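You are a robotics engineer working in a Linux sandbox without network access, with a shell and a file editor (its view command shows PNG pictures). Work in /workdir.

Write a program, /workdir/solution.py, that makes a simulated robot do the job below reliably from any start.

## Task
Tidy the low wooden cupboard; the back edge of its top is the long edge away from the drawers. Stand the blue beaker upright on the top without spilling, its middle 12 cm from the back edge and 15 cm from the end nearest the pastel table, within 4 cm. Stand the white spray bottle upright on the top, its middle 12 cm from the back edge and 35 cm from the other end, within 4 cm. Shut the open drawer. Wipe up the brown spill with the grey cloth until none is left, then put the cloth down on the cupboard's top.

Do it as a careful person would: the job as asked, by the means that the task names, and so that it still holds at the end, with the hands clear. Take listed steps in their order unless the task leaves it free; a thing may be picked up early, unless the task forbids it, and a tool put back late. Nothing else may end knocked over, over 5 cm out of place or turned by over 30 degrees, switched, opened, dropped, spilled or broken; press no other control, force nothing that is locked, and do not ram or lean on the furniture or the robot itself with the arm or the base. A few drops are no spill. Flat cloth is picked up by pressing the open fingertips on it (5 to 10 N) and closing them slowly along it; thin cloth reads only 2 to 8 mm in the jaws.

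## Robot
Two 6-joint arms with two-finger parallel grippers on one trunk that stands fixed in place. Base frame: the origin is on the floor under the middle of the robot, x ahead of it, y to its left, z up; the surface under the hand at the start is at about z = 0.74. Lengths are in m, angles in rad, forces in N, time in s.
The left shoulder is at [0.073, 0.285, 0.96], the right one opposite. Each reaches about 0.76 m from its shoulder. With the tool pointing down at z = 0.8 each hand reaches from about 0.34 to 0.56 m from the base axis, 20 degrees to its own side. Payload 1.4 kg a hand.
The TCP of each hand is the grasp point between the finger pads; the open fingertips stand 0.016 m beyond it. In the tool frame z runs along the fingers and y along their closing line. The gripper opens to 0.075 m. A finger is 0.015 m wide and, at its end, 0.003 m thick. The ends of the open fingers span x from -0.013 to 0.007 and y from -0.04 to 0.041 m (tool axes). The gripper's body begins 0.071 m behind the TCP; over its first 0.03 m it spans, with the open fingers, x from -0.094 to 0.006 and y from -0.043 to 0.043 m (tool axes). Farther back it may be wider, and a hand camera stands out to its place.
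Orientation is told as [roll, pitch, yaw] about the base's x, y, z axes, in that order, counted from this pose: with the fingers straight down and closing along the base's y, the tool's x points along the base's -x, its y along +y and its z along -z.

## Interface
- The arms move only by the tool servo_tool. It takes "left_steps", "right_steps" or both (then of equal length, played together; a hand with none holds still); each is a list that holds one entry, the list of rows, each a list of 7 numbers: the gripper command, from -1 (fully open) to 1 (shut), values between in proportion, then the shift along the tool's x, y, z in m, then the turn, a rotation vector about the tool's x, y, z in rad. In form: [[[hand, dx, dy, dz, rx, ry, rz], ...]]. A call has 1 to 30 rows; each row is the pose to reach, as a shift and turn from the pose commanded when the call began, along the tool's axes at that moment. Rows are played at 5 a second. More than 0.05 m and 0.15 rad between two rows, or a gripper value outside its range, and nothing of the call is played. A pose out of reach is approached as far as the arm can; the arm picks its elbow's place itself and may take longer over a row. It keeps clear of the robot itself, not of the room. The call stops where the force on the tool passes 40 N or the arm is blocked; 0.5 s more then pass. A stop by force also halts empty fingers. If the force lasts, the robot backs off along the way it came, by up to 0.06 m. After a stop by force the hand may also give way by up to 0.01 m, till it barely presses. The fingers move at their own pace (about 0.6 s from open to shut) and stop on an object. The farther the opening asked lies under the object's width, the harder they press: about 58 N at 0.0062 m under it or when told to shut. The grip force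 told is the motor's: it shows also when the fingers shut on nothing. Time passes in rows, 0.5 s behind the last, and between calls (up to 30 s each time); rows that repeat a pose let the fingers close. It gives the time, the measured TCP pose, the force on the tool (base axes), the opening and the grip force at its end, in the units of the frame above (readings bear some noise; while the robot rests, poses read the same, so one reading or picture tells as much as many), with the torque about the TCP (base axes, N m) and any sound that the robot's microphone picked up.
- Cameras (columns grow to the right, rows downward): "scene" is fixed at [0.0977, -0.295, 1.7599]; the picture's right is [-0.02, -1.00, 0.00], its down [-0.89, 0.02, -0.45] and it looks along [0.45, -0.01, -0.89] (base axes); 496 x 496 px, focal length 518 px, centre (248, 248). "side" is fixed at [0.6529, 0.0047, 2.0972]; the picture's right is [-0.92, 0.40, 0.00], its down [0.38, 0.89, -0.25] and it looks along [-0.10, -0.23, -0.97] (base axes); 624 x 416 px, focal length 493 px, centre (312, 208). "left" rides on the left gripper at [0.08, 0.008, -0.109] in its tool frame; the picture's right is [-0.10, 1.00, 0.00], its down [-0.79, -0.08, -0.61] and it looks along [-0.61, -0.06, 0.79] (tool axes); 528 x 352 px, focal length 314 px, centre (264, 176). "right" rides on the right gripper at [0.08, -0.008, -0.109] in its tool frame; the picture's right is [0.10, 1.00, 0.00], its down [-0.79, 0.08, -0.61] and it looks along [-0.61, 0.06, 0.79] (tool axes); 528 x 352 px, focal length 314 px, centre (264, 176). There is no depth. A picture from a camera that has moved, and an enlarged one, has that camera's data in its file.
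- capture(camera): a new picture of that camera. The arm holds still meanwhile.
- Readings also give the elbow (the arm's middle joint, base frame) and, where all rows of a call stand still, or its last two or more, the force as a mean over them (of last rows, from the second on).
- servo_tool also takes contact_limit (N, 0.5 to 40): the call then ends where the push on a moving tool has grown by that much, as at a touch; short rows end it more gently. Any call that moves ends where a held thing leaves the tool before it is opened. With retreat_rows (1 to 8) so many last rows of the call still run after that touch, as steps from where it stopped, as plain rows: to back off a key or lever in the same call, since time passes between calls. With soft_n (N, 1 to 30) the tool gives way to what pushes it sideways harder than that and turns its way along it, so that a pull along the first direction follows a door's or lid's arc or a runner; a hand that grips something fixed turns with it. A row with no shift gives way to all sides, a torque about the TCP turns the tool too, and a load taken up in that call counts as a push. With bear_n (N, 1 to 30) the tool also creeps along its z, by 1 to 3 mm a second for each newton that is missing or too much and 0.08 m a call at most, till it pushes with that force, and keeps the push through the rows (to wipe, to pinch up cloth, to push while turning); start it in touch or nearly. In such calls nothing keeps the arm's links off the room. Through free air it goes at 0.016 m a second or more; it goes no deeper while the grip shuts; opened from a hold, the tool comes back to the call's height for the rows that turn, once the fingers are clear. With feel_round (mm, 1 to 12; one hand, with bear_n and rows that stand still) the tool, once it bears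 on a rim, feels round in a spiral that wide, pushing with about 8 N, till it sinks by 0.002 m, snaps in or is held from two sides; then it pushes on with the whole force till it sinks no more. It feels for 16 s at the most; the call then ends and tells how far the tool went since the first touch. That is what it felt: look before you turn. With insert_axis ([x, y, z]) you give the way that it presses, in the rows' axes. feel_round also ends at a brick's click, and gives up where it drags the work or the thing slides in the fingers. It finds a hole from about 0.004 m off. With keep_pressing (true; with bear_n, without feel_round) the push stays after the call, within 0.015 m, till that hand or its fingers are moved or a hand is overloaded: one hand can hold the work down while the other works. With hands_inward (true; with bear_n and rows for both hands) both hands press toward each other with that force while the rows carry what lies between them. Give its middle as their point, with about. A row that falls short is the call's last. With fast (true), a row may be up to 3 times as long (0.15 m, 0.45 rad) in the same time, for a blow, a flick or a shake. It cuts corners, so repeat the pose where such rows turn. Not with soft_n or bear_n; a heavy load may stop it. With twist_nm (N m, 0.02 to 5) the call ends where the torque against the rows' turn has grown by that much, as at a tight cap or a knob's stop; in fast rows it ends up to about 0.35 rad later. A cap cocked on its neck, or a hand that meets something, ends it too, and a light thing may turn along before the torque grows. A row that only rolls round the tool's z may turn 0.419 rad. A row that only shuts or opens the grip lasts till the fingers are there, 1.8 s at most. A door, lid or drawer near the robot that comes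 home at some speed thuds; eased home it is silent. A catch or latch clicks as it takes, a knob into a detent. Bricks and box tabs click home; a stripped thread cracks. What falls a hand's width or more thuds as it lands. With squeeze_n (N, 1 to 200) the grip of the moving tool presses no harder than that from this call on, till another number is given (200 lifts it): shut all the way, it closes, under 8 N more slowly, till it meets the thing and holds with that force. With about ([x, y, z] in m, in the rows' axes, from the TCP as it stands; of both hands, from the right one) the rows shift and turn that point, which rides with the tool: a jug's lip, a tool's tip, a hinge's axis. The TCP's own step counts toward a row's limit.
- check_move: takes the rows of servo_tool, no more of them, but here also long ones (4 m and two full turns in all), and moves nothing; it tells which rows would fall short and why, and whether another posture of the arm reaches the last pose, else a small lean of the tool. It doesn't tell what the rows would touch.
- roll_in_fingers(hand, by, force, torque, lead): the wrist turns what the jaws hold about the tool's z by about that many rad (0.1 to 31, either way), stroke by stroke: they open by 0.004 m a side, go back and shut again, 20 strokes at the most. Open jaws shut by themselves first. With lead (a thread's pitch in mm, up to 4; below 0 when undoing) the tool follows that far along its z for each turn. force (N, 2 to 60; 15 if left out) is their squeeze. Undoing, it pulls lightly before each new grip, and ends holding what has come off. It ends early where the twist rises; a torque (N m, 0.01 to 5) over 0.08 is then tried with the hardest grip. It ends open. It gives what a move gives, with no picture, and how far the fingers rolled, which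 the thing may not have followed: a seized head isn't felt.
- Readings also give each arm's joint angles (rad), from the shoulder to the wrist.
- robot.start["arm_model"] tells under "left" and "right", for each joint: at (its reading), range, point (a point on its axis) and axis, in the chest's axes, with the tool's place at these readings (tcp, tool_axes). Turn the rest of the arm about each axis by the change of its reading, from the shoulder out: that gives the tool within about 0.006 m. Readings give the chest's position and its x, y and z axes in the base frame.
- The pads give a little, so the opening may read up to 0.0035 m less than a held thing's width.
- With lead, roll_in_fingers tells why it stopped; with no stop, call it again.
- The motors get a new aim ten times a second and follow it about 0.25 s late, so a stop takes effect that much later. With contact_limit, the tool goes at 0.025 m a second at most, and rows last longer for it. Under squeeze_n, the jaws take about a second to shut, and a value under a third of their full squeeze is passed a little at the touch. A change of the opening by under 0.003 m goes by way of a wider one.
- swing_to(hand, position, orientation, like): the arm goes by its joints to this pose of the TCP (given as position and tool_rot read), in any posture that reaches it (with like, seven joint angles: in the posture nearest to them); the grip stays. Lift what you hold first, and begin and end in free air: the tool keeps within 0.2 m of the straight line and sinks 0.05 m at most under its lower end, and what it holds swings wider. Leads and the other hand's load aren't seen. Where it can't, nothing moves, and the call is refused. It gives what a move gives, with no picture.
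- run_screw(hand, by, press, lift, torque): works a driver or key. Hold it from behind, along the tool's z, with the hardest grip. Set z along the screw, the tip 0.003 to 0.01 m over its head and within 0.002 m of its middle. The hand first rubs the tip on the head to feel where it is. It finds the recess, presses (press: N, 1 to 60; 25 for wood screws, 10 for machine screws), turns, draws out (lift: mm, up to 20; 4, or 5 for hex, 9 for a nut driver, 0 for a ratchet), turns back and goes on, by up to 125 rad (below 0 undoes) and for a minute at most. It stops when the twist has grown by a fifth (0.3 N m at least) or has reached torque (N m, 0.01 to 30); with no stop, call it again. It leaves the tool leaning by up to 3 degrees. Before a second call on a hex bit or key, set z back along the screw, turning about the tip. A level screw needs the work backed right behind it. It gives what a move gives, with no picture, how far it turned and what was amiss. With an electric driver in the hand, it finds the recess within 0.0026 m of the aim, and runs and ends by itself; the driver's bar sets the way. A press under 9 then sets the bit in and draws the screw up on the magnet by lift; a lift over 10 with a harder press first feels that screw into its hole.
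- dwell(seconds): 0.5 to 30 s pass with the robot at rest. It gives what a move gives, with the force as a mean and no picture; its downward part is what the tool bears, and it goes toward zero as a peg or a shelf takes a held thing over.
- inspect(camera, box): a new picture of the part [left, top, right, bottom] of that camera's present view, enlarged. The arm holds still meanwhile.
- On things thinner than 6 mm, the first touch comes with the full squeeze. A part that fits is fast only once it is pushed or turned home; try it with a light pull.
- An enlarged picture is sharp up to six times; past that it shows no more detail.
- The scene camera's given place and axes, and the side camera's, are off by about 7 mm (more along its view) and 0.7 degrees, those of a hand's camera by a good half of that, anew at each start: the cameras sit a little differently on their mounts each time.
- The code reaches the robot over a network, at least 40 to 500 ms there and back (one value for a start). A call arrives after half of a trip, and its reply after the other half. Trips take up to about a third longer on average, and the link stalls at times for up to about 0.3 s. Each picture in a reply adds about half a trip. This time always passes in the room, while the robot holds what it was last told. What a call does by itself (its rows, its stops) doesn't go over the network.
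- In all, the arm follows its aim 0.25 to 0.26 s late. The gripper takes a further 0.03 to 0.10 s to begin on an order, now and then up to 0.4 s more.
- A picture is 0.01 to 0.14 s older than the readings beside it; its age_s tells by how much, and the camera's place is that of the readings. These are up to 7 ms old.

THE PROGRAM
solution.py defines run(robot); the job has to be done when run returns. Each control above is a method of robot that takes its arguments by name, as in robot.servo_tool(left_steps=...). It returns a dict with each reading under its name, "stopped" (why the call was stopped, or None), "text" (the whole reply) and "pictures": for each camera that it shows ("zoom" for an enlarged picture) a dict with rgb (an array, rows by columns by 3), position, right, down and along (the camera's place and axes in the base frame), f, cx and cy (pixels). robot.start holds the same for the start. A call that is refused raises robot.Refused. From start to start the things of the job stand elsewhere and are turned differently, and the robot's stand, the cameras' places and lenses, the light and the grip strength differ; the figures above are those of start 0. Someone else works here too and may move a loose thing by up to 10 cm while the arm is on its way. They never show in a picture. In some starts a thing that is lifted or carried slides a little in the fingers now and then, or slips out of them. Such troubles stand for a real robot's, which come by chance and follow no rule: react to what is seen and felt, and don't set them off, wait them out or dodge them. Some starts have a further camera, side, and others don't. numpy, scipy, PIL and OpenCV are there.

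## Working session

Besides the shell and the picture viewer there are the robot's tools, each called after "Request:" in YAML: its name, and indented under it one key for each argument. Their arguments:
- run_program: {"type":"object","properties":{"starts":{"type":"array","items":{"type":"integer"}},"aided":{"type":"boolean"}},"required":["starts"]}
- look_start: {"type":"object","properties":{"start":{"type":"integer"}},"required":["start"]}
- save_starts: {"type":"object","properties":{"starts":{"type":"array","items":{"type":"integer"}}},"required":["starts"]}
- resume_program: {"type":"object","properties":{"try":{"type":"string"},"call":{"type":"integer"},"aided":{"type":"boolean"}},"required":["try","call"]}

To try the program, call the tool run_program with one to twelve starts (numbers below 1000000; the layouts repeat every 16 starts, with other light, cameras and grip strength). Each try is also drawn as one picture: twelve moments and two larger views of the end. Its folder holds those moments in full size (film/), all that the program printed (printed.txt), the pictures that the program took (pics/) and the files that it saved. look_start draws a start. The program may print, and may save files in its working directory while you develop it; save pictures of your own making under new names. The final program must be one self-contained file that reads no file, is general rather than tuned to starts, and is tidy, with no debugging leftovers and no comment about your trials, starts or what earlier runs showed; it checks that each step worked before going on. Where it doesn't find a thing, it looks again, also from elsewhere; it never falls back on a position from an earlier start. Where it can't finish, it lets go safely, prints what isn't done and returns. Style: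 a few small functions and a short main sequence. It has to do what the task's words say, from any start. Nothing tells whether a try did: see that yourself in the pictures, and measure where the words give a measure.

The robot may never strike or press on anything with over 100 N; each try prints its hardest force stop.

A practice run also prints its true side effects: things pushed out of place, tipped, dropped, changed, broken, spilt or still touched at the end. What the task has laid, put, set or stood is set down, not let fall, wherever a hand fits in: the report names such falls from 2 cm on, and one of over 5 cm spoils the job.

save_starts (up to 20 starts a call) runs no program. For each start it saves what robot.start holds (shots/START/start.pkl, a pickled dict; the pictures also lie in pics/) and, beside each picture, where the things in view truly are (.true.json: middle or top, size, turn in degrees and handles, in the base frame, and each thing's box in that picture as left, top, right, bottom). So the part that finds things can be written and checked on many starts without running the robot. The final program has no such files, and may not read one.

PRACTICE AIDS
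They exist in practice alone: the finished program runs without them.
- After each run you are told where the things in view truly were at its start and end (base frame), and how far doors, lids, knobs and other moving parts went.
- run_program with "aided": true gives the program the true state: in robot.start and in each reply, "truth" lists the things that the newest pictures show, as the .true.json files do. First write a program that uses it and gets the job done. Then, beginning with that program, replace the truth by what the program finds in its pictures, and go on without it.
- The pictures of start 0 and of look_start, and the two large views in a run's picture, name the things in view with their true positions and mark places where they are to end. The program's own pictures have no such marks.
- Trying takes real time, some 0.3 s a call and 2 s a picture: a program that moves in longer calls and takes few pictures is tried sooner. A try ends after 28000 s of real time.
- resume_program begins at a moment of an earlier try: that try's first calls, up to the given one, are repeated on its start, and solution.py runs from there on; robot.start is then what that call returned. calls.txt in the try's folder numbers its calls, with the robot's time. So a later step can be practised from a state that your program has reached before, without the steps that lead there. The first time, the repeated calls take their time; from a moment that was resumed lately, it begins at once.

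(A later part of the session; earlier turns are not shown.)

```bash
cd /workdir/dev; cat p3_see.py
```

```text
# ---------------------------------------------------------------- seeing
# A thing's shape is a list of convex parts (colour, corner points); the bottle's nozzle points along its x.

def rings(*levels):
    """Corner points of a round part; a level is (height, half length, half width)."""
    around = heading(np.linspace(0, 2 * np.pi, 28, endpoint=False))
    return np.vstack([around * [long, wide, 0] + height * UP for height, long, wide in levels])


def slab(half, *profile):
    return np.array([[x, y, z] for x, z in profile for y in (-half, half)])


BODY = np.array([[0.0, 0.052, 0.028], [0.097, 0.0535, 0.029], [0.113, 0.05, 0.0273], [0.137, 0.038, 0.021],
                 [0.165, 0.0223, 0.0197], [0.184, 0.014, 0.0137], [0.21, 0.0135, 0.0135]])
TRIGGER = slab(0.006, (0.037, 0.202), (0.044, 0.202), (0.0465, 0.221), (0.04, 0.245), (0.032, 0.245))
HEEL = slab(0.012, (-0.041, 0.232), (-0.031, 0.226), (-0.018, 0.24), (-0.023, 0.268), (-0.033, 0.262))
SHAPES = {
    'beaker': [('blue', rings((0, 0.04, 0.04), (0.13, 0.0445, 0.0445)))],
    'bottle': [('white', rings(*pair)) for pair in zip(BODY, BODY[1:])] + [
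        ('orange', rings((0.21, 0.0163, 0.0163), (0.228, 0.0163, 0.0163))),
        ('orange', rings((0.228, 0.01, 0.01), (0.24, 0.01, 0.01))),
        ('white', slab(0.012, (-0.023, 0.24), (0.01, 0.241), (0.043, 0.249), (0.043, 0.27), (-0.023, 0.268))),
        ('orange', slab(0.008, (0.043, 0.25), (0.0575, 0.25), (0.0575, 0.266), (0.043, 0.266))),
        ('orange', TRIGGER), ('white', HEEL)],
    'sponge': [('green', slab(0.03, (-0.045, 0.008), (0.045, 0.008), (0.045, 0.03), (-0.045, 0.03)))]}
YAWS = {'beaker': [0.0], 'bottle': np.arange(16) * np.pi / 8, 'sponge': np.arange(8) * np.pi / 8}
TELLTALES = {'bottle': 'orange'}
CELL = 0.0015
FLAT = np.moveaxis(np.mgrid[-END:END:CELL, FRONT + 0.01:BACK:CELL, 0:1][..., 0], 0, -1)    # points all over the top


def bounds(name):
    points = np.vstack([points for _, points in SHAPES[name]])
    return points.min(0), points.max(0)


def grid(xs, ys, step):
    """Points of a level grid over these ranges."""
    return np.mgrid[xs[0]:xs[1]:step, ys[0]:ys[1]:step, 0:1].reshape(3, -1).T


def project(picture, points):
    seen = np.asarray(points) - picture['position']
    depth = np.maximum(seen @ picture['along'], 0.01)
    return np.stack([picture['cx'] - 0.5 + picture['f'] * (seen @ picture['right']) / depth,
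                     picture['cy'] - 0.5 + picture['f'] * (seen @ picture['down']) / depth], -1)


def sample(picture, image, points):
    """An image's values where rows of points show in the picture; nan outside it."""
    return cv2.remap(image, np.float32(project(picture, points)), None, cv2.INTER_LINEAR, borderValue=[np.nan] * 3)


def blur(image, pixels):
    return cv2.GaussianBlur(image, (0, 0), pixels)


def ramp(values, low, high):
    return np.clip((values - low) / (high - low), 0, 1)


def logs(picture):
    return np.log(blur(np.float32(picture['rgb']), 0.8) + 8)


def uncast(picture, reddish, yellowish):
    return {**picture, 'rgb': picture['rgb'] * np.exp([-reddish, 0, yellowish])}


def balanced(picture, top=None):
    """A fixed camera's picture rid of its colour cast, judged by the top's wood or, till that is found, by what is bright."""
    image = logs(picture)
    wood = image[image[..., 1] > np.percentile(image[..., 1], 75)] if top is None else sample(picture, image, place(top, FLAT))
    wood = wood[(wood.max(-1) < 5.53) & (wood[..., 1] > 4.2)]
    return uncast(picture, *np.percentile(-np.diff(wood), 65, axis=0) - (0.165, 0.25)) if len(wood) > 1000 else picture


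def hand_balanced(picture):
    """A hand camera's picture rid of its colour cast, judged by the grey gripper along its lower edge."""
    edge = blur(logs(picture), 2)[-len(picture['rgb']) // 5:]
    tints = -np.diff(edge[edge[..., 1] >= np.percentile(edge[..., 1], 25)])
    return uncast(picture, *np.percentile(tints, 10, axis=0))


def colours(picture):
    """For each colour, how much every pixel looks like it, from 0 to 1."""
    red, green, blue = logs(picture).transpose(2, 0, 1)
    lit = ramp(green, 3.2, 3.9)
    return {'wood': np.exp(-((red - green - 0.16) / 0.13) ** 4 - ((green - blue - 0.26) / 0.17) ** 4) * ramp(green, 3.9, 4.8),
            'blue': ramp(green - red, -0.03, 0.12) * ramp(blue - green, -0.3, -0.12) * lit,
            'green': ramp(green - np.maximum(red, blue), 0.05, 0.25) * lit,
            'orange': ramp(red - blue, 0.5, 1.3) * ramp(red, 4.0, 4.9),
            'white': ramp(blue - np.abs(red - blue - 0.06), 3.9, 5.4)}


def outline(picture, shape, frame, spacing):
    """The colour edges that a thing shows: for each colour, points and their outward directions in its frame."""
    canvas, hulls = np.full(picture['rgb'].shape[:2], -1, np.float32), {}
    eye = local(frame, picture['position'])
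    for part in np.argsort([-np.linalg.norm(points.mean(0) - eye) for _, points in shape]):
        pixels = np.int32(16 * project(picture, place(frame, shape[part][1])))
        hulls[part] = cv2.convexHull(pixels, returnPoints=False)[:, 0]
        cv2.fillConvexPoly(canvas, pixels[hulls[part]], int(part), shift=4)
    names, edges = np.array([colour for colour, _ in shape] + ['']), {}
    pixel = np.linalg.norm(eye) / picture['f']
    for part, hull in hulls.items():
        loop = shape[part][1][np.append(hull, hull[0])]
        length = np.append(0, np.cumsum(np.linalg.norm(np.diff(loop, axis=0), axis=1)))
        marks = np.arange(0, length[-1], spacing)
        points, ahead = (np.column_stack([np.interp(marks + lead, length, axis) for axis in loop.T]) for lead in (0, 1e-5))
        out = np.cross(ahead - points, points - eye)
        out /= np.linalg.norm(out, axis=1, keepdims=True)
        sides = place(frame, [points - 2 * pixel * out, points + 2 * pixel * out])
        x, y = np.int32(project(picture, sides) + 0.5).transpose(2, 0, 1)
        inner, outer = np.int32(canvas[np.clip(y, 0, canvas.shape[0] - 1), np.clip(x, 0, canvas.shape[1] - 1)])
        within = ((x > 8) & (y > 8) & (x < canvas.shape[1] - 8) & (y < canvas.shape[0] - 8)).all(0)
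        shown = within & (inner == part) & (names[outer] != names[part])
        edges.setdefault(shape[part][0], []).extend(np.stack([points, out], 1)[shown])
    return {colour: np.array(pairs) for colour, pairs in edges.items() if pairs}


def contrast(picture, maps, edges, frames, rim, telltale=None):
    """For each frame, how much more the colours show a rim's width inside the edges than outside them.

    White in shade can be darker than what lies behind it, so its edges count either way.
    If a telltale colour is named, a frame counts for little unless that colour shows."""
    total, trust = np.zeros(len(frames)), 0.4 if telltale else 1
    for colour, pairs in edges.items():
        inner, outer = (sample(picture, maps[colour], place(frames, pairs[:, 0] + side * pairs[:, 1])) for side in (-rim, rim))
        step = np.nan_to_num(inner - outer)
        total += (np.maximum(step, -0.8 * step) if colour == 'white' else step).sum(1)
        if colour == telltale:
            trust += 0.6 * ramp(step.mean(1), 0, 0.15)
    return trust * total / max(sum(map(len, edges.values())), 30)


def softened(picture, maps, point, rim):
    pixels = 0.7 * rim * picture['f'] / np.linalg.norm(point - picture['position'])
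    return {colour: blur(image, pixels) for colour, image in maps.items()}


def top_edges():
    """The top's back edge and ends, and the upright edges under its back corners: no wood lies beyond them."""
    lines = [((-END, BACK, 0), (END, BACK, 0), (0, 1, 0), 40)]
    for side in (-1, 1):
        corner = (side * END, BACK, 0)
        lines += [(corner, (side * END, FRONT, 0), (side, 0, 0), 20), (corner, corner - 0.25 * UP, (0.7 * side, 0.7, 0), 10)]
    return {'wood': np.vstack([np.linspace((start, out), (end, out), count) for start, end, out, count in lines])}


def find_top(picture, rng):
    """The frame of the cupboard's top, which has its drawers toward the robot, and how well it fits."""
    face, maps = grid((-0.4, 0.4), (-0.2, 0.2), 0.08), colours(picture)
    found, span = np.array([0.4, 0.0, 0.0]), np.array([0.6, 1.0, 1.2])

    def frames(p):
        return pose(np.column_stack([p[:, :2], np.full(len(p), TOP)]), np.arctan2(p[:, 1], p[:, 0]) - np.pi / 2 + p[:, 2])

    def value(p):
        covered = np.nan_to_num(sample(picture, soft['wood'], place(frames(p), face))).mean(1)
        return contrast(picture, soft, top_edges(), frames(p), rim) + 20 * rim * covered

    for rim, count in ((0.03, 1500), (0.012, 500), (0.004, 200)):
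        soft = softened(picture, maps, TOP * UP, rim)
        match, found = best(value, found - span, found + span, rng, count)
        span = np.array([4, 4, 6]) * rim
    return frames(found[None])[0], match


def aligned(picture, top, span, rng):
    """A picture with its camera turned by up to span, so that it shows the top in its known place; None if it does not."""
    maps, turn = colours(picture), np.zeros(3)

    def value(p):
        return contrast(picture, soft, top_edges(), turned(top, picture['position'], p), rim) - 0.04 * ((p / span) ** 2).sum(1)

    for rim, reach in ((0.012, span), (0.004, span / 4)):
        soft = softened(picture, maps, top[:3, 3], rim)
        match, turn = best(value, turn - reach, turn + reach, rng)
    say('aligned', round(match, 2), np.degrees(turn).round(1))  #DBG
    if match > 0.08:
        undo = Rotation.from_rotvec(-turn)
        return {**picture, **{axis: undo.apply(np.array(picture[axis])) for axis in ('right', 'down', 'along')}}


def search(picture, name, top):
    """The frame on the cupboard's top in which a thing shows best, roughly."""
    soft, tried = softened(picture, colours(picture), top[:3, 3], 0.007), []
    shifts = grid((-0.11, 0.11), (-0.12, 0.12), 0.008) @ top[:3, :3].T
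    for middle in place(top, grid((-0.33, 0.34), (-0.12, 0.13), 0.22)):
        for yaw in YAWS[name]:
            frames = pose(middle + shifts, np.full(len(shifts), bearing(top[:3, 0]) + yaw))
            edges = outline(picture, SHAPES[name], pose(middle, bearing(top[:3, 0]) + yaw), 0.008)
            values = contrast(picture, soft, edges, frames, 0.007, TELLTALES.get(name))
            tried.append((values.max(), frames[values.argmax()]))
    return max(tried, key=lambda pair: pair[0])[1]


def fit(picture, name, frame, spans, rng, pivot):
    """The frame near this one (by spans of shift, and of turn about the pivot) that fits a picture, and how well."""
    maps, spans, found = colours(picture), np.array(spans) + 1e-9, np.zeros(6)

    def frames(p):
        return shifted(turned(frame, pivot, p[:, 3:]), p[:, :3])

    def value(p):
        return contrast(picture, soft, edges, frames(p), rim, TELLTALES.get(name)) - 0.01 * ((p / spans) ** 2).sum(1)

    for rim, reach in ((0.006, 1.0), (0.003, 0.6), (0.0015, 0.3), (0.0015, 0.15)):
        soft = softened(picture, maps, pivot, rim)
        edges = outline(picture, SHAPES[name], frames(found[None])[0], 0.002)
        match, found = best(value, found - reach * spans, found + reach * spans, rng, 200, 14)
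    return frames(found[None])[0], match


def drawer_gap(picture, top, share=0.18):
    """How far the drawer stands out, if its grey inside shows behind its wooden front along this share of it."""
    gaps, across = np.mgrid[0.03:0.25:0.002, -0.38:0.38:0.01]
    red, _, blue = logs(picture).transpose(2, 0, 1)
    rims = np.stack([across, FRONT - gaps, np.full_like(gaps, DRAWER_HIGH - TOP)], -1)
    inside, front = (sample(picture, red - blue, place(top, rims + (0, back, 0))) for back in (0.03, 0.01))
    edge = (ramp(np.nan_to_num(front - inside), 0, 0.5) * (inside < 0.35)).mean(1)
    say('drawer edge', edge.max(), gaps[edge.argmax(), 0])  #DBG
    if edge.max() > share:
        return gaps[edge.argmax(), 0]


def flat_view(picture, top, boxes):
    """The colours at the points of FLAT, against that of the wood; nan where one of the boxes stands in the way."""
    image = logs(picture)
    for frame, low, high in boxes:
        corners = place(frame, list(product(*zip(np.subtract(low, 0.015), np.add(high, 0.015)))))
        if ((corners - picture['position']) @ picture['along']).min() > 0.03:
            cv2.fillConvexPoly(image, cv2.convexHull(np.int32(project(picture, corners))), [np.nan] * 3)
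    view = sample(picture, image, place(top, FLAT))
    return view - np.nanmedian(view, (0, 1))


def patches(mask, least):
    """The parts of a mask over FLAT that are at least so many points wide."""
    return cv2.morphologyEx(np.uint8(mask), cv2.MORPH_OPEN, np.ones((least, least))) > 0


def grown(mask, margin):
    return cv2.dilate(np.uint8(mask), np.ones((2 * round(margin / CELL) + 1,) * 2)) > 0


def cloth_depth(view):
    """For each point of FLAT, how far it lies inside the grey cloth."""
    grey = (view[..., 0] - view[..., 2] < -0.18) & (view[..., 1] > -0.9)
    solid = cv2.morphologyEx(cv2.medianBlur(np.uint8(grey), 7), cv2.MORPH_CLOSE, np.ones((17, 17)))
    return CELL * cv2.distanceTransform(np.pad(solid, 1), cv2.DIST_L2, 5)[1:-1, 1:-1]


def puddle(view):
    """Which points of FLAT are browner and darker than the wood."""
    return patches((view[..., 0] - view[..., 2] > 0.22) & (view[..., 2] < -0.35), 7)


def stands_out(image, by):
    """Which points of FLAT exceed those close around them by so much; a soft shadow does not."""
    levels = np.uint8(np.clip(128 + 20 * np.nan_to_num(image) / by, 0, 255))
    return patches(np.int16(levels) - cv2.medianBlur(levels, 21) >= 20, 3) & np.isfinite(image)


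def stains(view):
    """Which points of FLAT are a little browner or much darker than the wood around them."""
    return stands_out(view[..., 0] - view[..., 2], 0.045) | stands_out(-view[..., 2], 0.3) | puddle(view)
```

```bash
cd /workdir/dev; cat p4_look.py
```

```text
# ---------------------------------------------------------------- looking

# Postures, but for the yaw.
FOLDED, HELD_OUT, LOOKOUT = (-0.75, 2.0, 0.75, 0, 0), (1.0, 1.6, -1.0, 0, 0), (-0.3, 1.7, 1.35, 0, 0)


def hidden(picture, balls, points):
    """For each posture's balls, the share of the points that they hide from a camera."""
    rays = points - picture['position']
    rays /= np.linalg.norm(rays, axis=1, keepdims=True)
    centres = balls[..., :3] - picture['position']
    misses = (centres ** 2).sum(-1)[..., None] - (centres @ rays.T) ** 2
    return (misses < (balls[..., 3:] + 0.02) ** 2).any(-2).mean(-1)


def park(cell):
    """Rest the arms, folded or else held out low, clear of everything and where they hide least from the scene camera."""
    points = np.vstack([place(cell.top, np.mgrid[-END:END:19j, FRONT:BACK:9j, 0:0.15:2j].reshape(3, -1).T),
                        *(place(frame, np.linspace(low, high, 60)) for frame, low, high in cell.boxes())])
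    postures = np.array([(yaw, *bends) for bends in (FOLDED, HELD_OUT) for yaw in np.linspace(-2.2, 2.2, 23)])
    for arm in cell.arms:
        if not arm.parked:
            balls = arm_balls(arm.side, postures, OPEN)
            cost = (hidden(cell.robot.start['pictures']['scene'], balls, points) + (clearance(balls, arm.obstacles()) < 0.06)
                    + 0.004 * np.abs(postures[:, 0] - arm.posture[0]) + 0.15 * (postures[:, 1] > 0))
            arm.travel(postures[cost.argmin()])
            arm.parked = True


def close_up(cell, points):
    """An enlarged picture of the part of the scene that shows these points."""
    picture = cell.robot.start['pictures']['scene']
    pixels, size = project(picture, points), picture['rgb'].shape[1::-1]
    box = [*np.clip(pixels.min(0), 0, np.subtract(size, 20)), *np.clip(pixels.max(0), 20, size)]
    reply = cell.robot.inspect(camera='scene', box=[int(edge) for edge in box])
    note(cell, 'zoom', reply['pictures']['zoom'], reply)  #DBG
    return reply['pictures']['zoom']


def views(cell):
    """Pictures of the cupboard's top from one place after another, each with how far its camera may be turned off."""
    yield cell.picture('scene'), 0
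    if 'side' in cell.robot.start['pictures']:
        yield cell.picture('side'), 0.025
    targets = place(cell.top, [(END - 0.15, 0, 0), (0.15 - END, 0, 0)])
    for arm, target in sorted(product(cell.arms, targets), key=lambda pair: np.linalg.norm(pair[1] - SHOULDER[pair[0].side])):
        posture = np.array([bearing(target - SHOULDER[arm.side]), *LOOKOUT])
        if slack(posture) > 0 and clearance(arm_balls(arm.side, posture, OPEN), arm.obstacles()) > 0.05:
            arm.travel(posture)
            picture = cell.picture(arm.side)
            park(cell)
            yield picture, 0.12


def find(cell, name, finder):
    """What the finder makes out in the first view that shows it."""
    for picture, span in views(cell):
        picture = aligned(picture, cell.top, span, cell.rng) if span else picture
        found = picture and finder(cell, picture)
        if found is not None:
            return found
    raise Trouble(f'the {name} is not to be seen')


def open_view(cell, picture):
    """The colours over the top, but for where the robot or a thing stands in the way."""
    balls = np.vstack([arm_balls(arm.side, arm.posture, OPEN)[0] for arm in cell.arms])
    arms = [(pose(ball[:3]), [-0.7 * ball[3]] * 3, [0.7 * ball[3]] * 3) for ball in balls]
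    return flat_view(picture, cell.top, cell.boxes() + TRUNK[:1] + arms)


def spot(cell, picture, name):
    """Note and return a thing's frame, if the picture shows it standing on the top."""
    rough = search(picture, name, cell.top)
    frame, match = fit(picture, name, rough, (0.015, 0.015, 0, 0, 0, 0.3), cell.rng, rough[:3, 3])
    say('spot', name, round(match, 2), local(cell.top, frame[:3, 3]))  #DBG
    if match > 0.12:
        cell.things[name] = frame
        return frame


def spot_all(cell, picture):
    for name in SHAPES:
        spot(cell, picture, name)


def survey(cell, picture):
    """Note where the cupboard, its drawer and the things on it are; True if the cupboard shows well."""
    top, match = find_top(balanced(picture), cell.rng)
    if match > 0.15 or cell.top is None:
        cell.top, picture = top, balanced(picture, top)
        cell.drawer = drawer_gap(picture, top) or cell.drawer
        spot_all(cell, picture)
    return match > 0.15


def sees_cupboard(cell):
    return any(survey(cell, picture) for picture, _ in views(cell))


def sight(arm, name, span):
    """A thing's frame as this arm reads places, from the hand's camera; the scene tells if the thing has been moved."""
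    cell, known = arm.cell, arm.cell.things[name]
    spot(cell, cell.picture('scene'), name)
    picture = cell.picture(arm.side)
    for seen in [cell.things[name], known] if apart(cell.things[name], known) > 0.015 else [known]:
        frame = shifted(seen, arm.offset)
        pivot = frame[:3, 3] + GRASPS[name].height * UP
        fitted, match = fit(picture, name, frame, (span, span, span, 0.12, 0.12, 0.2), cell.rng, pivot)
        offset = arm.offset + place(fitted, local(frame, pivot)) - pivot
        say('sight', name, round(match, 2), offset - arm.offset, np.degrees(Rotation.from_matrix(fitted[:3, :3] @ frame[:3, :3].T).as_rotvec()).round(1), 'MOVED' * (seen is not known))  #DBG
        if match > 0.14 and np.linalg.norm(offset) < 0.065:
            cell.things[name], arm.offset = seen, offset
            return shifted(seen, offset)
    raise Trouble(f'the {name} is not where it was')
```

```bash
cd /workdir/dev; head -c 29000 p5_steps.py
```

```text
# ---------------------------------------------------------------- standing the beaker and the bottle

def rim_pinch(frame, yaw, tilt, wall, _):
    """Tool poses that pinch the beaker's left or right wall at the rim, and how good they are."""
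    depth = np.minimum(0.024, 0.05 / np.tan(tilt))
    tip = np.column_stack([np.minimum(0.031 * tilt - 0.018, 0.011), np.copysign(0.043, wall), 0.13 - depth, np.ones(len(yaw))])
    tips = (pose(frame[:3, 3], yaw) @ tip[..., None])[:, :3, 0]
    return tip_at(tips, yaw, tilt), -0.02 * (tilt - 0.45) ** 2


def shoulder_grip(frame, yaw, tilt, depth, height):
    """Level tool poses that grip the bottle under its head, and how good they are: its flat sides hold best."""
    turn = yaw - bearing(frame[:3, 0])
    long, wide = (np.interp(height, BODY[:, 0], BODY[:, k]) for k in (1, 2))
    half = np.hypot(long * np.sin(turn), wide * np.cos(turn))
    tangent = np.abs((long ** 2 - wide ** 2) * np.sin(turn) * np.cos(turn)) / half
    tools = tip_at(frame[:3, 3] + depth[:, None] * heading(yaw) + height[:, None] * UP, yaw, tilt)
    x, y, z = (place(np.linalg.inv(tools) @ frame, np.vstack([TRIGGER, HEEL])) - TIP).transpose(2, 0, 1)
    head = np.max([half[:, None] - np.abs(y), z, (1.05 * z - x - 0.015) / 1.45], 0).min(1)
    margins = np.minimum([OPEN / 2 - half, depth - tangent, head], 0.014)
    return tools, 2 * margins.min(0) + margins.mean(0) - 0.03 * np.sin(turn) ** 2 - 0.1 * (tilt - 1.62) ** 2


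# low and high bound what poses takes after the yaw; far, near and away are the hand's stand-offs (see backed).
Grasp = namedtuple('Grasp', 'poses low high height weight gaps release tapers far near away goal')
GRASPS = {'beaker': Grasp(rim_pinch, low=(0.1, -1, 0), high=(1.35, 1, 0), height=0.12, weight=4.5,
                          gaps=(0.0015, 0.027), release=OPEN, tapers=False,
                          far=(0, 0.13), near=(0.025, 0.04), away=(0.07, 0), goal=(END - 0.15, BACK - 0.12, 0)),
          'bottle': Grasp(shoulder_grip, low=(1.45, 0.006, 0.135), high=(1.8, 0.02, 0.166), height=0.16, weight=10.0,
                          gaps=(0.022, 0.062), release=0.024, tapers=True,
                          far=(0, 0.135), near=(0, 0.075), away=(0, 0.08, 0.2), goal=(0.35 - END, BACK - 0.12, 0))}
Carry = namedtuple('Carry', 'value arm choice way')
LIFT = 0.025


def backed(tools, up, back, dip=0.0):
    """Poses raised and drawn back; dipping the fingers spares the wrist."""
    return shifted(tools, up * UP - back * tools[..., :3, 2]) @ tool_pose((0, 0, 0), 0.0, np.pi - dip)


def detour(cell, name, shift):
    """The shift half way along a carry that keeps a thing clear of the others."""
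    for bow in (0, 0.04, -0.04, 0.08, -0.08):
        half = shift / 2 + bow * cell.top[:3, 1]
        line = cell.things[name][:3, 3] + np.vstack([np.linspace(0 * half, half, 8), np.linspace(half, shift, 8)])
        if clearance(np.column_stack([line + LIFT * UP, np.full(16, 0.055)]), cell.boxes(name)) > 0:
            return half
    return shift / 2


def plan_carry(arm, name, frame, like=None):
    """The best way to look at a thing, take it, carry it to its goal and leave it."""
    cell, grasp, side, start = arm.cell, GRASPS[name], arm.side, frame[:3, 3]
    shift = place(cell.top, grasp.goal) - cell.things[name][:3, 3]
    half, obstacles = detour(cell, name, shift), arm.obstacles(name)
    first, last = bearing(start - SHOULDER[side]), bearing(start + shift - SHOULDER[side])
    axis = start - arm.offset / 2             # the thing truly stands between where scene and hand show it

    def ways(p):
        take, quality = grasp.poses(frame, first + p[:, 0], *p[:, 3:].T)
        turn, short = last + p[:, 1] - first - p[:, 0], p[:, 2:3] * heading(last)
        over, leave = (pose(axis + by - part * short, part * turn) @ shifted(take, -axis)
                       for by, part in ((half, 0.5), (shift, 1)))
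        way = [backed(take, *grasp.far), backed(take, *grasp.near), take,
               *shifted(np.array([take, over, leave]), LIFT * UP), leave, backed(leave, *grasp.away)]
        return np.stack(way, 1), quality

    def value(p):
        way, quality = ways(p)
        postures = inverse(side, way[:, 3:6])
        loaded = slack(postures + give(side, postures, (grasp.weight + 1) * UP)).reshape(len(p), -1).min(1)
        elbow = postures[:, 2].reshape(len(p), -1).min(1)
        return (np.minimum(way_room(side, way, OPEN, obstacles), 0.03) + quality - 0.3 * np.maximum(0.03 - loaded, 0)
                - 0.15 * np.maximum(0.85 - elbow, 0) ** 2 - 0.01 * (p[:, :2] ** 2).sum(1) - 20 * p[:, 2] ** 2)

    low, high = np.array([(-0.9, -0.9, 0, *grasp.low), (0.9, 0.9, 0.015, *grasp.high)])
    if like is not None:
        low, high = np.clip([like - 0.2 * (high - low), like + 0.2 * (high - low)], low, high)
    worth, choice = best(value, low, high, cell.rng, 250, 10)
    way = ways(choice[None])[0]  #DBG
    say('plan', name, side, round(worth, 4), choice, 'turn', round(np.degrees(first + choice[0] - bearing(frame[:3, 0])) % 360), 'room', way_room(side, way, OPEN, obstacles), 'elbow', inverse(side, way)[:, 2].round(2))  #DBG
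    return Carry(worth, arm, choice, ways(choice[None])[0][0])


def feasible(*plans):
    plan = max(plans, key=lambda each: each.value)
    if plan.value < -0.3:
        raise Trouble('out of reach')
    return plan


def approach(cell, name):
    """Bring the better hand close to a thing, till its camera shows it where expected; the plan from there on."""
    plan = feasible(*(plan_carry(arm, name, shifted(cell.things[name], arm.offset)) for arm in cell.arms))
    arm = plan.arm
    arm.travel(inverse(arm.side, plan.way[0])[0])
    for look in range(4):
        expected, far = shifted(cell.things[name], arm.offset), plan.way[0]
        frame = sight(arm, name, 0.025 if look else 0.055)
        if apart(frame, expected) > 0.065:
            break
        plan = feasible(plan_carry(arm, name, frame, plan.choice))
        if look and apart(frame, expected) < 0.015:
            return plan
        arm.move(far, plan.way[0])
        arm.settle(plan.way[1])
    raise Trouble(f'the {name} has been moved')


def check_hold(arm, name, least, most):
    if not least < arm.reading('finger_gap') < most:
        raise Trouble(f'the {name} is not in the fingers')


def carry(arm, name, way):
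    """Lift, carry and set down in one call. What tapers is first lifted on the spot, to let it settle in the fingers."""
    grasp = GRASPS[name]
    bear, rest = grasp.weight * UP, 0 * UP
    check_hold(arm, name, *grasp.gaps)
    if grasp.tapers:
        arm.stroke(way[0], (way[1], bear, 8), (way[0], rest, 8))
        check_hold(arm, name, *grasp.gaps)
        slide = max((arm.tool - way[0])[2, 3], 0)
        if slide > 0.05:
            raise Trouble(f'the {name} has slid through the fingers')
        way = shifted(way, slide * UP)
        arm.move(way[0])
    arm.stroke(way[0], (way[1], bear, 6), (way[2], bear, 8), (way[3], bear, 8), (way[4], rest, 8))


def stand(cell, name):
    """Carry a thing low over the top to its goal."""
    plan = approach(cell, name)
    arm, grasp = plan.arm, GRASPS[name]
    arm.settle(plan.way[1])
    arm.settle(plan.way[2], step=0.012)
    cell.picture(arm.side)  #DBG
    held = np.linalg.inv(arm.tool) @ cell.things[name]
    try:
        arm.grip(0)
        carry(arm, name, plan.way[2:])
        cell.picture(arm.side)  #DBG
    finally:
        cell.things[name] = arm.tool @ held
        arm.relax()
        arm.grip(min(arm.reading('finger_gap') + grasp.release, OPEN))
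        away = backed(arm.tool, *grasp.away)
        arm.move(shifted(away, (plan.way[-1] - away)[2, 3] * UP), step=0.012)     # the hand may have slid upward


def stands(cell, name, within):
    frame = find(cell, name, partial(spot, name=name))
    say('OFF', name, local(cell.top, frame[:3, 3]) - GRASPS[name].goal)  #DBG
    return apart(frame, cell.top @ pose(GRASPS[name].goal)) < within


# ---------------------------------------------------------------- shutting the drawer

Push = namedtuple('Push', 'value arm way')


def plan_push(arm, span):
    """The best way for the shut fingers to push the drawer home, at a point within this span of its front."""
    cell, side, inward = arm.cell, arm.side, arm.cell.top[:3, 1]
    top = shifted(cell.top, arm.offset / 2 - 0.007 * cell.pushes * UP)
    gaps = cell.drawer * np.array([1, 1, 0.5, 0]) + [0.06, 0, 0, 0]

    def ways(p):
        tools = []
        for gap in gaps:
            yaw, tilt, roll = (p[:, 5:] + gap / gaps[0] * (p[:, 2:5] - p[:, 5:])).T
            tip = place(top, np.column_stack([p[:, 0], np.full(len(p), FRONT - gap), p[:, 1] - TOP]))
            tool = tool_pose(tip, bearing(inward) + yaw, tilt, roll)
            tools.append(shifted(tool, -TIP[2] * tool[:, :3, 2]))
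        return np.stack(tools, 1)

    def value(p):
        way = ways(p)
        room = np.min([way_room(side, way[:, k:k + 1], 0, furniture(top, min(gap, cell.drawer)), fingers=False)
                       for k, gap in enumerate(gaps)], 0)
        postures = inverse(side, way[:, 1:])
        loaded = postures + give(side, postures, 22 * inward)
        bend = np.linalg.norm(forward(side, loaded)[0][:, :3, 2] - way[:, 1:, :3, 2].reshape(-1, 3), axis=1)
        flaws = (0.1 * np.maximum(0.8 - postures[:, 2], 0) ** 2 + 0.2 * np.maximum(-slack(loaded), 0)
                 + 0.2 * np.maximum(0.1 - slack(postures), 0) + 0.1 * np.maximum(bend - 0.3, 0)
                 + 0.03 * ramp(hardness(side, postures, inward), 1100, 3000))
        return (np.minimum(room, 0.03) - 2 * cramped(side, way, 0, TRUNK, 0.02) - flaws.reshape(len(p), -1).max(1)
                - 0.15 * (p[:, 1] - 0.44) - 0.004 * ((p[:, 2:5] - p[:, 5:]) ** 2).sum(1))

    low, high = (span[0], 0.42, *(-1.2, 0, -2.5) * 2), (span[1], 0.46, *(1.2, 1.5, 2.5) * 2)
    worth, choice = best(value, low, high, cell.rng, 400, 16)
    q = inverse(side, ways(choice[None])); say('plan push', side, round(worth, 4), choice, 'hard', hardness(side, q, inward).round(), 'elbow', q[:, 2].round(2), 'slack', slack(q).round(2), 'bend', np.linalg.norm(forward(side, q + give(side, q, 22 * inward))[0][:, :3, 2] - forward(side, q)[0][:, :3, 2], axis=1).round(2), 'trunk', way_room(side, ways(choice[None]), 0, TRUNK).round(3), 'room', [way_room(side, ways(choice[None])[:, k:k + 1], 0, furniture(top, min(gap, cell.drawer)), fingers=False).round(3)[0].item() for k, gap in enumerate(gaps)])  #DBG
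    return Push(worth, arm, ways(choice[None])[0])


def shut_drawer(cell):
    plan = feasible(*(plan_push(arm, span) for arm in cell.arms for span in ((-0.36, 0), (0, 0.36))))
    arm, inward = plan.arm, cell.top[:3, 1]
    arm.travel(inverse(arm.side, plan.way[0])[0], 0)
    arm.settle(plan.way[0])
    cell.pushes += 1
    try:
        cell.latched = arm.press(through(*plan.way, shifted(plan.way[-1], 0.04 * inward)), inward, 28)
    finally:
        arm.relax()
        arm.move(*[tool for tool in plan.way[:0:-1] if (arm.tool - tool)[:3, 3] @ inward > 0.01], plan.way[0])


def drawer_is_shut(cell):
    """Whether the catch has clicked and the drawer does not show as open."""
    if cell.pushes:
        share, unseen = (0.3, 0) if cell.latched else (0.18, 0.02)
        cell.drawer = drawer_gap(cell.picture('scene'), cell.top, share) or unseen
    else:
        cell.drawer = find(cell, 'open drawer', lambda _, picture: drawer_gap(picture, cell.top))
    return not cell.drawer


# ---------------------------------------------------------------- wiping

Wipe = namedtuple('Wipe', 'value arm pinch rest rub')


def see_cloth(cell, picture):
    """How far each point of FLAT lies inside the cloth, if the picture shows it."""
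    depth = cloth_depth(open_view(cell, picture))
    say('cloth', depth.max(), FLAT[np.unravel_index(depth.argmax(), depth.shape)])  #DBG
    if depth.max() > 0.025:
        return depth


def see_spill(cell, picture):
    """Which points of FLAT the spill covers, if the picture shows it."""
    count, labels, sizes, _ = cv2.connectedComponentsWithStats(np.uint8(puddle(open_view(cell, picture))))
    if count > 1:
        return labels == 1 + sizes[1:, cv2.CC_STAT_AREA].argmax()


def wood_at(cell, points):
    """How much these points of the top look like bare wood now."""
    picture = cell.picture('scene')
    return sample(picture, colours(picture)['wood'], place(cell.top, points[::4, None]))


def plan_wipe(arm, middle, radius, corners):
    """The best tool poses to pinch the cloth near its middle, to put it back, and to rub between the corners."""
    cell, side = arm.cell, arm.side
    obstacles, standing = arm.obstacles(), arm.as_read(cell.boxes('sponge'))
    spots, corners = (place(cell.top, points) + arm.offset / 2 for points in ([middle, cell.cloth_place], corners))

    def ways(p):
        holds = [(at + p[:, :1] * heading(p[:, 1]), bearing(at - SHOULDER[side]) + p[:, 2], p[:, 3]) for at in spots]
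        rubs = [(corner, bearing(corners.mean(0) - SHOULDER[side]) + p[:, 4], p[:, 5]) for corner in corners]
        midways = [[(one + other) / 2 for one, other in zip(hold, rubs[0])] for hold in holds]
        return np.stack([tip_at(*stop) for stop in holds + rubs + midways], 1)

    def value(p):
        way = ways(p)
        stations = np.concatenate([shifted(way[:, :2], 0.07 * UP), shifted(way, 0.02 * UP)], 1)
        crowding = (cramped(side, stations, OPEN, obstacles, 0.015) + 2 * cramped(side, way, OPEN, TRUNK, 0.035)
                    + 0.7 * cramped(side, way, OPEN, standing, 0.07))
        postures = inverse(side, way)
        flaws = (0.05 * np.maximum(0.9 - postures[:, 2], 0) ** 2
                 + 0.3 * np.maximum(0.03 - slack(postures + give(side, postures, -9 * UP)), 0))
        return (-crowding - flaws.reshape(len(p), -1).max(1)
                - (p[:, 2:] - (0, 0.15, 0, 0.15)) ** 2 @ (0.004, 0.02, 0.004, 0.02) - p[:, 0] ** 2)

    worth, choice = best(value, (0, -4, -1.7, 0, -1.7, -0.2), (max(radius - 0.055, 0), 4, 1.7, 1.1, 1.7, 1), cell.rng, 250, 10)
    say('plan wipe', side, round(worth, 4), choice, 'trunk', way_room(side, ways(choice[None]).reshape(-1, 1, 4, 4), OPEN, TRUNK).min().round(3), 'standing', way_room(side, ways(choice[None]).reshape(-1, 1, 4, 4), OPEN, standing).round(3), 'slack', slack(inverse(side, ways(choice[None]))).round(2), 'elbow', inverse(side, ways(choice[None]))[:, 2].round(2))  #DBG
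    return Wipe(worth, arm, *ways(choice[None])[0, :3])


def touch_down(arm, tool, force):
    """Go down onto the top near this pose and press on it; the pose reached."""
    arm.settle(shifted(tool, 0.035 * UP), 0.006)
    arm.press(between(shifted(tool, 0.035 * UP), shifted(tool, -0.05 * UP)), -UP, force)
    return shifted(tool, (arm.tool - tool)[2, 3] * UP)


def pinch_cloth(arm, tool):
    """Press the open fingertips on the cloth and close them slowly along it; the pose in which they did."""
    tool = touch_down(arm, tool, 3)
    arm.stroke(tool, (tool, -8 * UP, 4), (tool, -8 * UP, 22), (tool, 0 * UP, 3), force=-4 * UP,
               gaps=np.interp(np.arange(29), (6, 22), (OPEN, 0)))
    arm.grip(0)
    return tool


def raster(corners):
    """Points that zigzag over the rectangle of these corners, first one way and then the other."""
    points = []
    for first, second, third, fourth in (corners, corners[[2, 1, 0, 3]]):
        lanes = int(np.linalg.norm(fourth - first) / 0.03) + 2
        for lane, ends in enumerate(zip(np.linspace(first, fourth, lanes), np.linspace(second, third, lanes))):
            points += ends[::-1] if lane % 2 else ends
    return np.array(points)


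def reach_cloth(cell, corners):
    """Bring the better hand over the cloth; the plan from there on."""
    depth = find(cell, 'cloth', see_cloth)
    middle = FLAT[depth > 0.9 * depth.max()].mean(0)
    if cell.cloth_place is None:
        away = middle - corners.mean(0)
        cell.cloth_place = np.clip(corners.mean(0) + away * max(0.26 / np.linalg.norm(away), 1),
                                   (0.15 - END, FRONT + 0.14, 0), (END - 0.15, BACK - 0.14, 0))
    plan = feasible(*(plan_wipe(arm, middle, depth.max(), corners) for arm in cell.arms))
    before = wood_at(cell, FLAT[depth > 0.02])
    plan.arm.travel(inverse(plan.arm.side, shifted(plan.pinch, 0.07 * UP))[0])
    bared = wood_at(cell, FLAT[depth > 0.02]) - before > 0.7
    say('bare', bared.mean())  #DBG
    if bared.mean() > 0.1:
        raise Trouble('the cloth has been moved')
    return plan


def wipe(cell):
    """Rub the cloth over all that is left of the spill, and put it back."""
    middle, half = (cell.stains.min(0) + cell.stains.max(0)) / 2, np.maximum(np.ptp(cell.stains, axis=0) / 2 + 0.02, 0.03)
    corners = middle + half * np.array([(-1, -1, 0), (1, -1, 0), (1, 1, 0), (-1, 1, 0)])
    plan = reach_cloth(cell, corners)
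    arm, high = plan.arm, 0.05 * UP
    try:
        level = (pinch_cloth(arm, plan.pinch) - plan.pinch)[2, 3] * UP
        check_hold(arm, 'cloth', 0.0015, OPEN)
        arm.move(shifted(arm.tool, high), shifted(plan.rub, level + high))
        rub = touch_down(arm, shifted(plan.rub, level), 0)
        for point in raster(corners)[1:]:
            check_hold(arm, 'cloth', 0.0015, OPEN)
            arm.rub(shifted(rub, cell.top[:3, :3] @ (point - corners[0])), 5)
        arm.relax()
        arm.move(shifted(arm.tool, high), *shifted(np.array([plan.rub, plan.rest]), level + high))
        arm.settle(shifted(plan.rest, level + 0.012 * UP), 0.006, 0.01)
    finally:
        arm.relax()
        arm.grip(OPEN)
        arm.move(shifted(arm.tool, 0.07 * UP))


def is_clean(cell):
    """Whether bare wood shows where the spill was, and the cloth lies on the top."""
    if cell.spill is None:
        cell.spill = find(cell, 'spill', see_spill)
        cell.stains = FLAT[cell.spill]
        return False
    view = flat_view(close_up(cell, place(cell.top, FLAT[grown(cell.spill, 0.09)])), cell.top, cell.boxes())
    cell.stains = FLAT[stains(view) & grown(cell.spill, 0.03) | (cloth_depth(view) > 0) & cell.spill]
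    say('stains', len(cell.stains), cell.stains.mean(0) if len(cell.stains) else '')  #DBG
    return not len(cell.stains) and find(cell, 'cloth', see_cloth).any()


# ---------------------------------------------------------------- the job

def placing(name, within):
    return f'stand the {name} at its place', partial(stands, name=name, within=within), partial(stand, name=name)


# A step is (title, check, action); at the end the standing things are checked once more.
STEPS = (placing('beaker', 0.027), placing('bottle', 0.027),
         ('shut the drawer', drawer_is_shut, shut_drawer),
         ('wipe up the spill and put the cloth down', is_clean, wipe),
         placing('beaker', 0.035), placing('bottle', 0.035))


def achieve(cell, check, action=None, tries=6):
    """Act until a look with both arms out of the way shows the step done."""
    for left in range(tries, -1, -1):
        try:
            park(cell)
            if check(cell):
                return True
            if left:
                spot_all(cell, cell.picture('scene'))
                action(cell)
        except (Trouble, cell.robot.Refused) as trouble:
            print('Trouble:', trouble)
            say('TROUBLE', trouble)  #DBG
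        finally:  #DBG
            dump()  #DBG
    return False


def run(robot):
    cell = Cell(robot)
    survey(cell, robot.start['pictures']['scene'])
    if not achieve(cell, sees_cupboard, tries=0):
        print('Not done: the whole job')
        return
    done = {}
    for title, check, action in STEPS:
        say('STEP', title)  #DBG
        done[title] = achieve(cell, check, action)
    for title in done:
        print('Done:' if done[title] else 'Not done:', title)
```

```bash
cd /workdir; ls runs | tail -8; ls runs/049_* | head -20; d=$(ls -d runs/049_*/ | head -1); ls $d; f=$(find runs/049_* -name trace.txt | head -1); grep -n "" $f | sed -n 1,90p | cut -c1-230
```

```text
049_start173
049_start185
049_start2009
049_start2023
049_start2035
049_start2037
049_start23
049_start999
runs/049_start1047:
calls.txt
film
film.png
log.pkl
pics
printed.txt
solution.py
trace.txt

runs/049_start1063:
calls.txt
film
film.png
log.pkl
pics
printed.txt
solution.py
trace.txt

calls.txt
film
film.png
log.pkl
pics
printed.txt
solution.py
trace.txt
1:drawer edge 0.13532792 0.07200000000000001
2:spot beaker 0.47 [ 0.1865  0.1828 -0.    ]
3:spot bottle 0.24 [-0.3088  0.1383  0.    ]
4:spot sponge 0.61 [ 0.1934 -0.0743  0.    ]
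5:    l 12 t 6.8 [0.3082, 0.35, 1.1481] err [-1. -0.  1.] F [0.7, -2.9, -1.3] gap 0.0751 q [ 0.2  -0.74  1.99  0.76  0.    0.  ] lag [ -3.   5. -10.  13.   2.   3.]   
6:    r 15 t 10.6 [0.236, -0.1177, 1.1476] err [-1.  0.  0.] F [-1.9, 2.3, 1.4] gap 0.0752 q [ 0.8  -0.74  1.99  0.76  0.    0.  ] lag [ 1.  5. -7.  9.  2.  2.]   
7:PIC 0 scene []
8:drawer edge 0.10450564 0.126
9:spot beaker 0.48 [0.1866 0.1828 0.    ]
10:spot bottle 0.23 [-0.3088  0.1385  0.    ]
11:spot sponge 0.6 [ 0.1932 -0.0744 -0.    ]
12:STEP stand the beaker at its place
13:PIC 1 scene []
14:spot beaker 0.48 [ 0.1866  0.1829 -0.    ]
15:OFF beaker [-0.1134  0.0679 -0.    ]
16:PIC 2 scene []
17:spot beaker 0.48 [0.1865 0.1829 0.    ]
18:spot bottle 0.23 [-0.3088  0.1384  0.    ]
19:spot sponge 0.6 [ 0.1931 -0.0744 -0.    ]
20:plan beaker left 0.0182 [ 0.0029 -0.1774  0.0046  1.1833 -0.9973  0.    ] turn 54 room [0.0521] elbow [1.79 1.28 1.   0.97 0.94 0.8  0.84 0.69]
21:plan beaker right -1.3309 [ 0.001  -0.0004  0.      0.3259 -0.449   0.    ] turn 90 room [-1.2] elbow [0.24 0.24 0.24 0.24 0.24 0.24 0.24 0.24]
22:    l 15 t 24.5 [0.6405, 0.3494, 0.9138] err [-2.  1.  3.] F [-4.6, 0.7, 1.6] gap 0.0751 q [ 0.06  0.58  1.79 -0.4   0.09 -0.04] lag [  2. -10.  -2.  18.   1.   0.]   
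23:PIC 3 scene []
24:spot beaker 0.44 [ 0.1856  0.1812 -0.    ]
25:PIC 4 left []
26:sight beaker 0.72 [ 0.0156  0.008  -0.0101] [1.3 1.2 1.2] 
27:plan beaker left 0.015 [-0.0158 -0.1909  0.0061  1.2703 -0.8312  0.    ] turn 53 room [0.045] elbow [1.83 1.29 0.96 0.95 0.92 0.79 0.81 0.72]
28:    l 2 t 28.9 [0.657, 0.3538, 0.9052] err [ 5. -3. 11.] F [0.0, -0.4, 2.2] gap 0.0751 q [ 0.07  0.66  1.81 -0.61  0.08 -0.03] lag [ -6. -10. -21.  12.   8.  -5.]   
29:    l 5 t 30.7 [0.7392, 0.3667, 0.9021] err [ 2. -3.  9.] F [-9.7, -1.1, 0.4] gap 0.0751 q [ 0.08  0.95  1.28 -0.38  0.06 -0.02] lag [ -6. -11.  -4.  -1.   8.  -6.]   
30:    l 1 t 31.7 [0.7387, 0.3699, 0.8959] err [1. 0. 3.] F [-2.4, -0.2, 1.8] gap 0.0751 q [ 0.09  0.96  1.28 -0.38  0.05 -0.02] lag [ -3.  -9.  -8.  -4.   2. -11.]   
31:    l 1 t 32.8 [0.7385, 0.3704, 0.8947] err [1. 1. 2.] F [-0.2, -0.3, 0.1] gap 0.0751 q [ 0.09  0.96  1.28 -0.37  0.05 -0.01] lag [ -2.  -8. -13.  -3.   0.  -6.]   
32:PIC 5 scene []
33:spot beaker 0.46 [0.1865 0.1856 0.    ]
34:PIC 6 left []
35:sight beaker 0.84 [0.0013 0.0045 0.0025] [ 0.7  2.6 -7.4] 
36:plan beaker left 0.0144 [-0.0455 -0.183   0.0063  1.2838 -0.831   0.    ] turn 52 room [0.0435] elbow [1.84 1.3  0.98 0.96 0.92 0.79 0.81 0.71]
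37:    l 1 t 36.6 [0.7383, 0.3749, 0.8949] err [ 1.  0. -0.] F [4.8, 0.1, 1.0] gap 0.0751 q [ 0.1   0.96  1.28 -0.38  0.02 -0.  ] lag [ -5.  -3. -21.  14.   6.  -6.]   
38:    l 5 t 38.4 [0.7756, 0.3795, 0.8609] err [ 0. -0.  2.] F [-9.8, -0.8, 1.0] gap 0.0751 q [ 0.11  1.19  0.97 -0.31  0.02 -0.  ] lag [ -5. -12. -11.   1.   5.  -7.]   
39:PIC 7 left []
40:    l 1 t 40.2 [0.7764, 0.3811, 0.8629] err [1. 1. 4.] F [-4.7, -1.3, 1.9] gap 0.0085 q [ 0.11  1.19  0.97 -0.3   0.02 -0.  ] lag [ -3. -12. -16.   4.   8.  -5.]   
41:    l 30 t 47.0 [0.7915, 0.2528, 0.8671] err [1. 3. 8.] F [-10.3, 0.6, 3.7] gap 0.0062 q [-0.03  1.27  0.78 -0.18 -0.15  0.05] lag [  1. -17. -29.  33.  -0.  -4.]   
42:PIC 8 left []
43:    l 1 t 48.4 [0.7919, 0.2552, 0.8675] err [0. 2. 0.] F [-12.3, -0.9, 1.6] gap 0.0062 q [-0.03  1.27  0.78 -0.18 -0.15  0.05] lag [  0.  -6. -13.   4.   1. -10.]   
44:    l 1 t 50.8 [0.7918, 0.2544, 0.8689] err [0. 2. 2.] F [-0.5, 0.0, 0.0] gap 0.0746 q [-0.03  1.27  0.78 -0.18 -0.15  0.05] lag [ -1. -10. -10.  -1.  -1. -10.]   
45:    l 6 t 52.8 [0.7911, 0.256, 0.9057] err [ -1.   2. -23.] F [-11.4, 0.2, -1.8] gap 0.0746 q [-0.03  1.23  0.68 -0.02 -0.15  0.05] lag [ -3.  26. -11.  -5.   1.  -9.]   
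46:    l 22 t 58.2 [0.312, 0.3009, 1.1594] err [-2.  1. 12.] F [0.9, -2.7, 1.9] gap 0.0746 q [ 0.   -0.76  1.98  0.75 -0.01  0.01] lag [  5. -11. -23.  -1.  -7.  10.]   
47:PIC 9 scene []
48:spot beaker 0.64 [ 0.3075  0.1158 -0.    ]
49:OFF beaker [ 0.0075  0.0008 -0.    ]
50:STEP stand the bottle at its place
51:PIC 10 scene []
52:spot bottle 0.23 [-0.3088  0.1384 -0.    ]
53:OFF bottle [-0.2088  0.0234 -0.    ]
54:PIC 11 scene []
55:spot beaker 0.65 [ 0.3075  0.1158 -0.    ]
56:spot bottle 0.23 [-0.3088  0.1385  0.    ]
57:spot sponge 0.61 [ 0.1933 -0.0746 -0.    ]
58:plan bottle left 0.0649 [-0.7492 -0.0075  0.0007  1.4983  0.02    0.135 ] turn 182 room [0.0468] elbow [2.16 2.07 1.89 1.89 2.17 2.23 2.22 2.5 ]
59:plan bottle right -1.3266 [-0.9     0.0137  0.      1.8     0.02    0.1373] turn 193 room [-1.2] elbow [0.24 0.24 0.24 0.24 0.24 0.24 0.24 0.24]
60:    l 26 t 72.3 [0.2492, 0.717, 0.8849] err [-10.   3.  -0.] F [-1.4, 2.3, 0.8] gap 0.0746 q [ 1.49  0.62  2.16 -0.9  -1.28  0.31] lag [ 21. -19.  -0.  74.  -2.  68.]   
61:PIC 12 scene []
62:spot bottle 0.23 [-0.3087  0.1385  0.    ]
63:PIC 13 left []
64:sight bottle 0.39 [ 0.0036 -0.0089 -0.0031] [ 0.5  4.1 -0.3] 
65:plan bottle left 0.065 [-0.7499 -0.048   0.0001  1.5052  0.02    0.1412] turn 181 room [0.052] elbow [2.18 2.09 1.91 1.92 2.17 2.22 2.22 2.49]
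66:    l 1 t 78.2 [0.2528, 0.7097, 0.8838] err [-10.   2.  -4.] F [-0.7, 0.0, 0.3] gap 0.0746 q [ 1.48  0.62  2.18 -0.93 -1.29  0.3 ] lag [ 22. -13.  -4.  78.  -4.  64.]   
67:    l 4 t 79.8 [0.3117, 0.716, 0.8794] err [-10.  -1.  -4.] F [-3.0, -5.8, 4.8] gap 0.0746 q [ 1.34  0.7   2.1  -1.03 -1.17  0.18] lag [ 21.  -9.  13.  39. -19.  38.]   
68:    l 1 t 80.8 [0.32, 0.7167, 0.8825] err [-1. -1. -1.] F [-2.1, -3.4, 3.0] gap 0.0746 q [ 1.32  0.71  2.1  -1.07 -1.15  0.15] lag [ 19.  -8.  19.  25. -14.  33.]   
69:PIC 14 scene []
70:spot bottle 0.24 [-0.3091  0.1376 -0.    ]
71:PIC 15 left []
72:sight bottle 0.37 [0.0023 0.0015 0.0003] [ 0.5  5.  -0.3] 
73:plan bottle left 0.0653 [-0.7549  0.0124  0.      1.5186  0.02    0.1474] turn 181 room [0.0564] elbow [2.17 2.08 1.9  1.9  2.17 2.22 2.21 2.49]
74:    l 1 t 87.6 [0.3214, 0.7188, 0.8868] err [-2. -0. -2.] F [-1.3, -3.6, 2.5] gap 0.0746 q [ 1.32  0.71  2.09 -1.09 -1.15  0.13] lag [18. -9. 23. 26. -7. 39.]   
75:    l 7 t 89.7 [0.3972, 0.7302, 0.8873] err [-0. -1.  3.] F [-1.8, -3.6, 1.3] gap 0.0746 q [ 1.16  0.8   1.91 -1.06 -1.    0.08] lag [ 16. -12.  23.  11. -10.  30.]   
76:PIC 16 left []
77:    l 1 t 92.1 [0.3973, 0.7315, 0.8868] err [-0.  1.  2.] F [-2.2, -2.2, 2.5] gap 0.0427 q [ 1.16  0.81  1.91 -1.06 -0.99  0.08] lag [16. -9. 18. 13. -6. 27.]   
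78:    l 16 t 96.1 [0.3976, 0.7287, 0.8868] err [ 0. -2.  2.] F [-3.3, -3.0, 3.0] gap 0.0427 q [ 1.16  0.8   1.91 -1.04 -1.    0.07] lag [ 16. -14.  18.  29. -17.  20.]   
79:    l 1 t 97.0 [0.3976, 0.7287, 0.887] err [ 0. -2.  0.] F [-1.3, -2.0, 2.5] gap 0.0427 q [ 1.16  0.8   1.91 -1.04 -1.    0.07] lag [ 16.  -8.  18.  23. -17.  20.]   
80:    l 30 t 103.9 [0.5261, 0.5698, 0.8822] err [-2. -4. -5.] F [-3.2, 0.0, 3.7] gap 0.0427 q [ 0.52  0.69  2.23 -1.29  0.02 -0.02] lag [10.  3. 26.  6. -4.  9.]   
81:PIC 17 left []
82:    l 1 t 105.5 [0.5254, 0.5692, 0.8819] err [-1. -1. -0.] F [0.6, 0.9, 1.6] gap 0.0427 q [ 0.52  0.7   2.23 -1.32  0.03 -0.02] lag [12. -0. 16.  8. -0. 28.]   
83:    l 1 t 107.5 [0.5247, 0.5698, 0.8818] err [-1.  0. -0.] F [-0.3, -0.3, 0.0] gap 0.0664 q [ 0.52  0.7   2.23 -1.32  0.03 -0.02] lag [12. -0. 16.  8.  2. 30.]   
84:    l 7 t 109.7 [0.4597, 0.5288, 0.8889] err [ 3.  1. -0.] F [3.3, 2.3, -2.8] gap 0.0664 q [ 0.51  0.38  2.52 -1.11  0.05 -0.05] lag [ 11.  21.  12. -28.  -2.   9.]   
85:    l 21 t 115.2 [0.3121, 0.3012, 1.1441] err [-2.  1. -3.] F [-0.7, 2.4, -4.0] gap 0.0748 q [ 0.01 -0.74  1.99  0.77 -0.01 -0.  ] lag [ 14.   8.  -9.  23. -12.  -3.]   
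86:PIC 18 scene []
87:spot bottle 0.22 [-0.0931  0.111  -0.    ]
88:OFF bottle [ 0.0069 -0.004  -0.    ]
89:STEP shut the drawer
90:PIC 19 scene []
```

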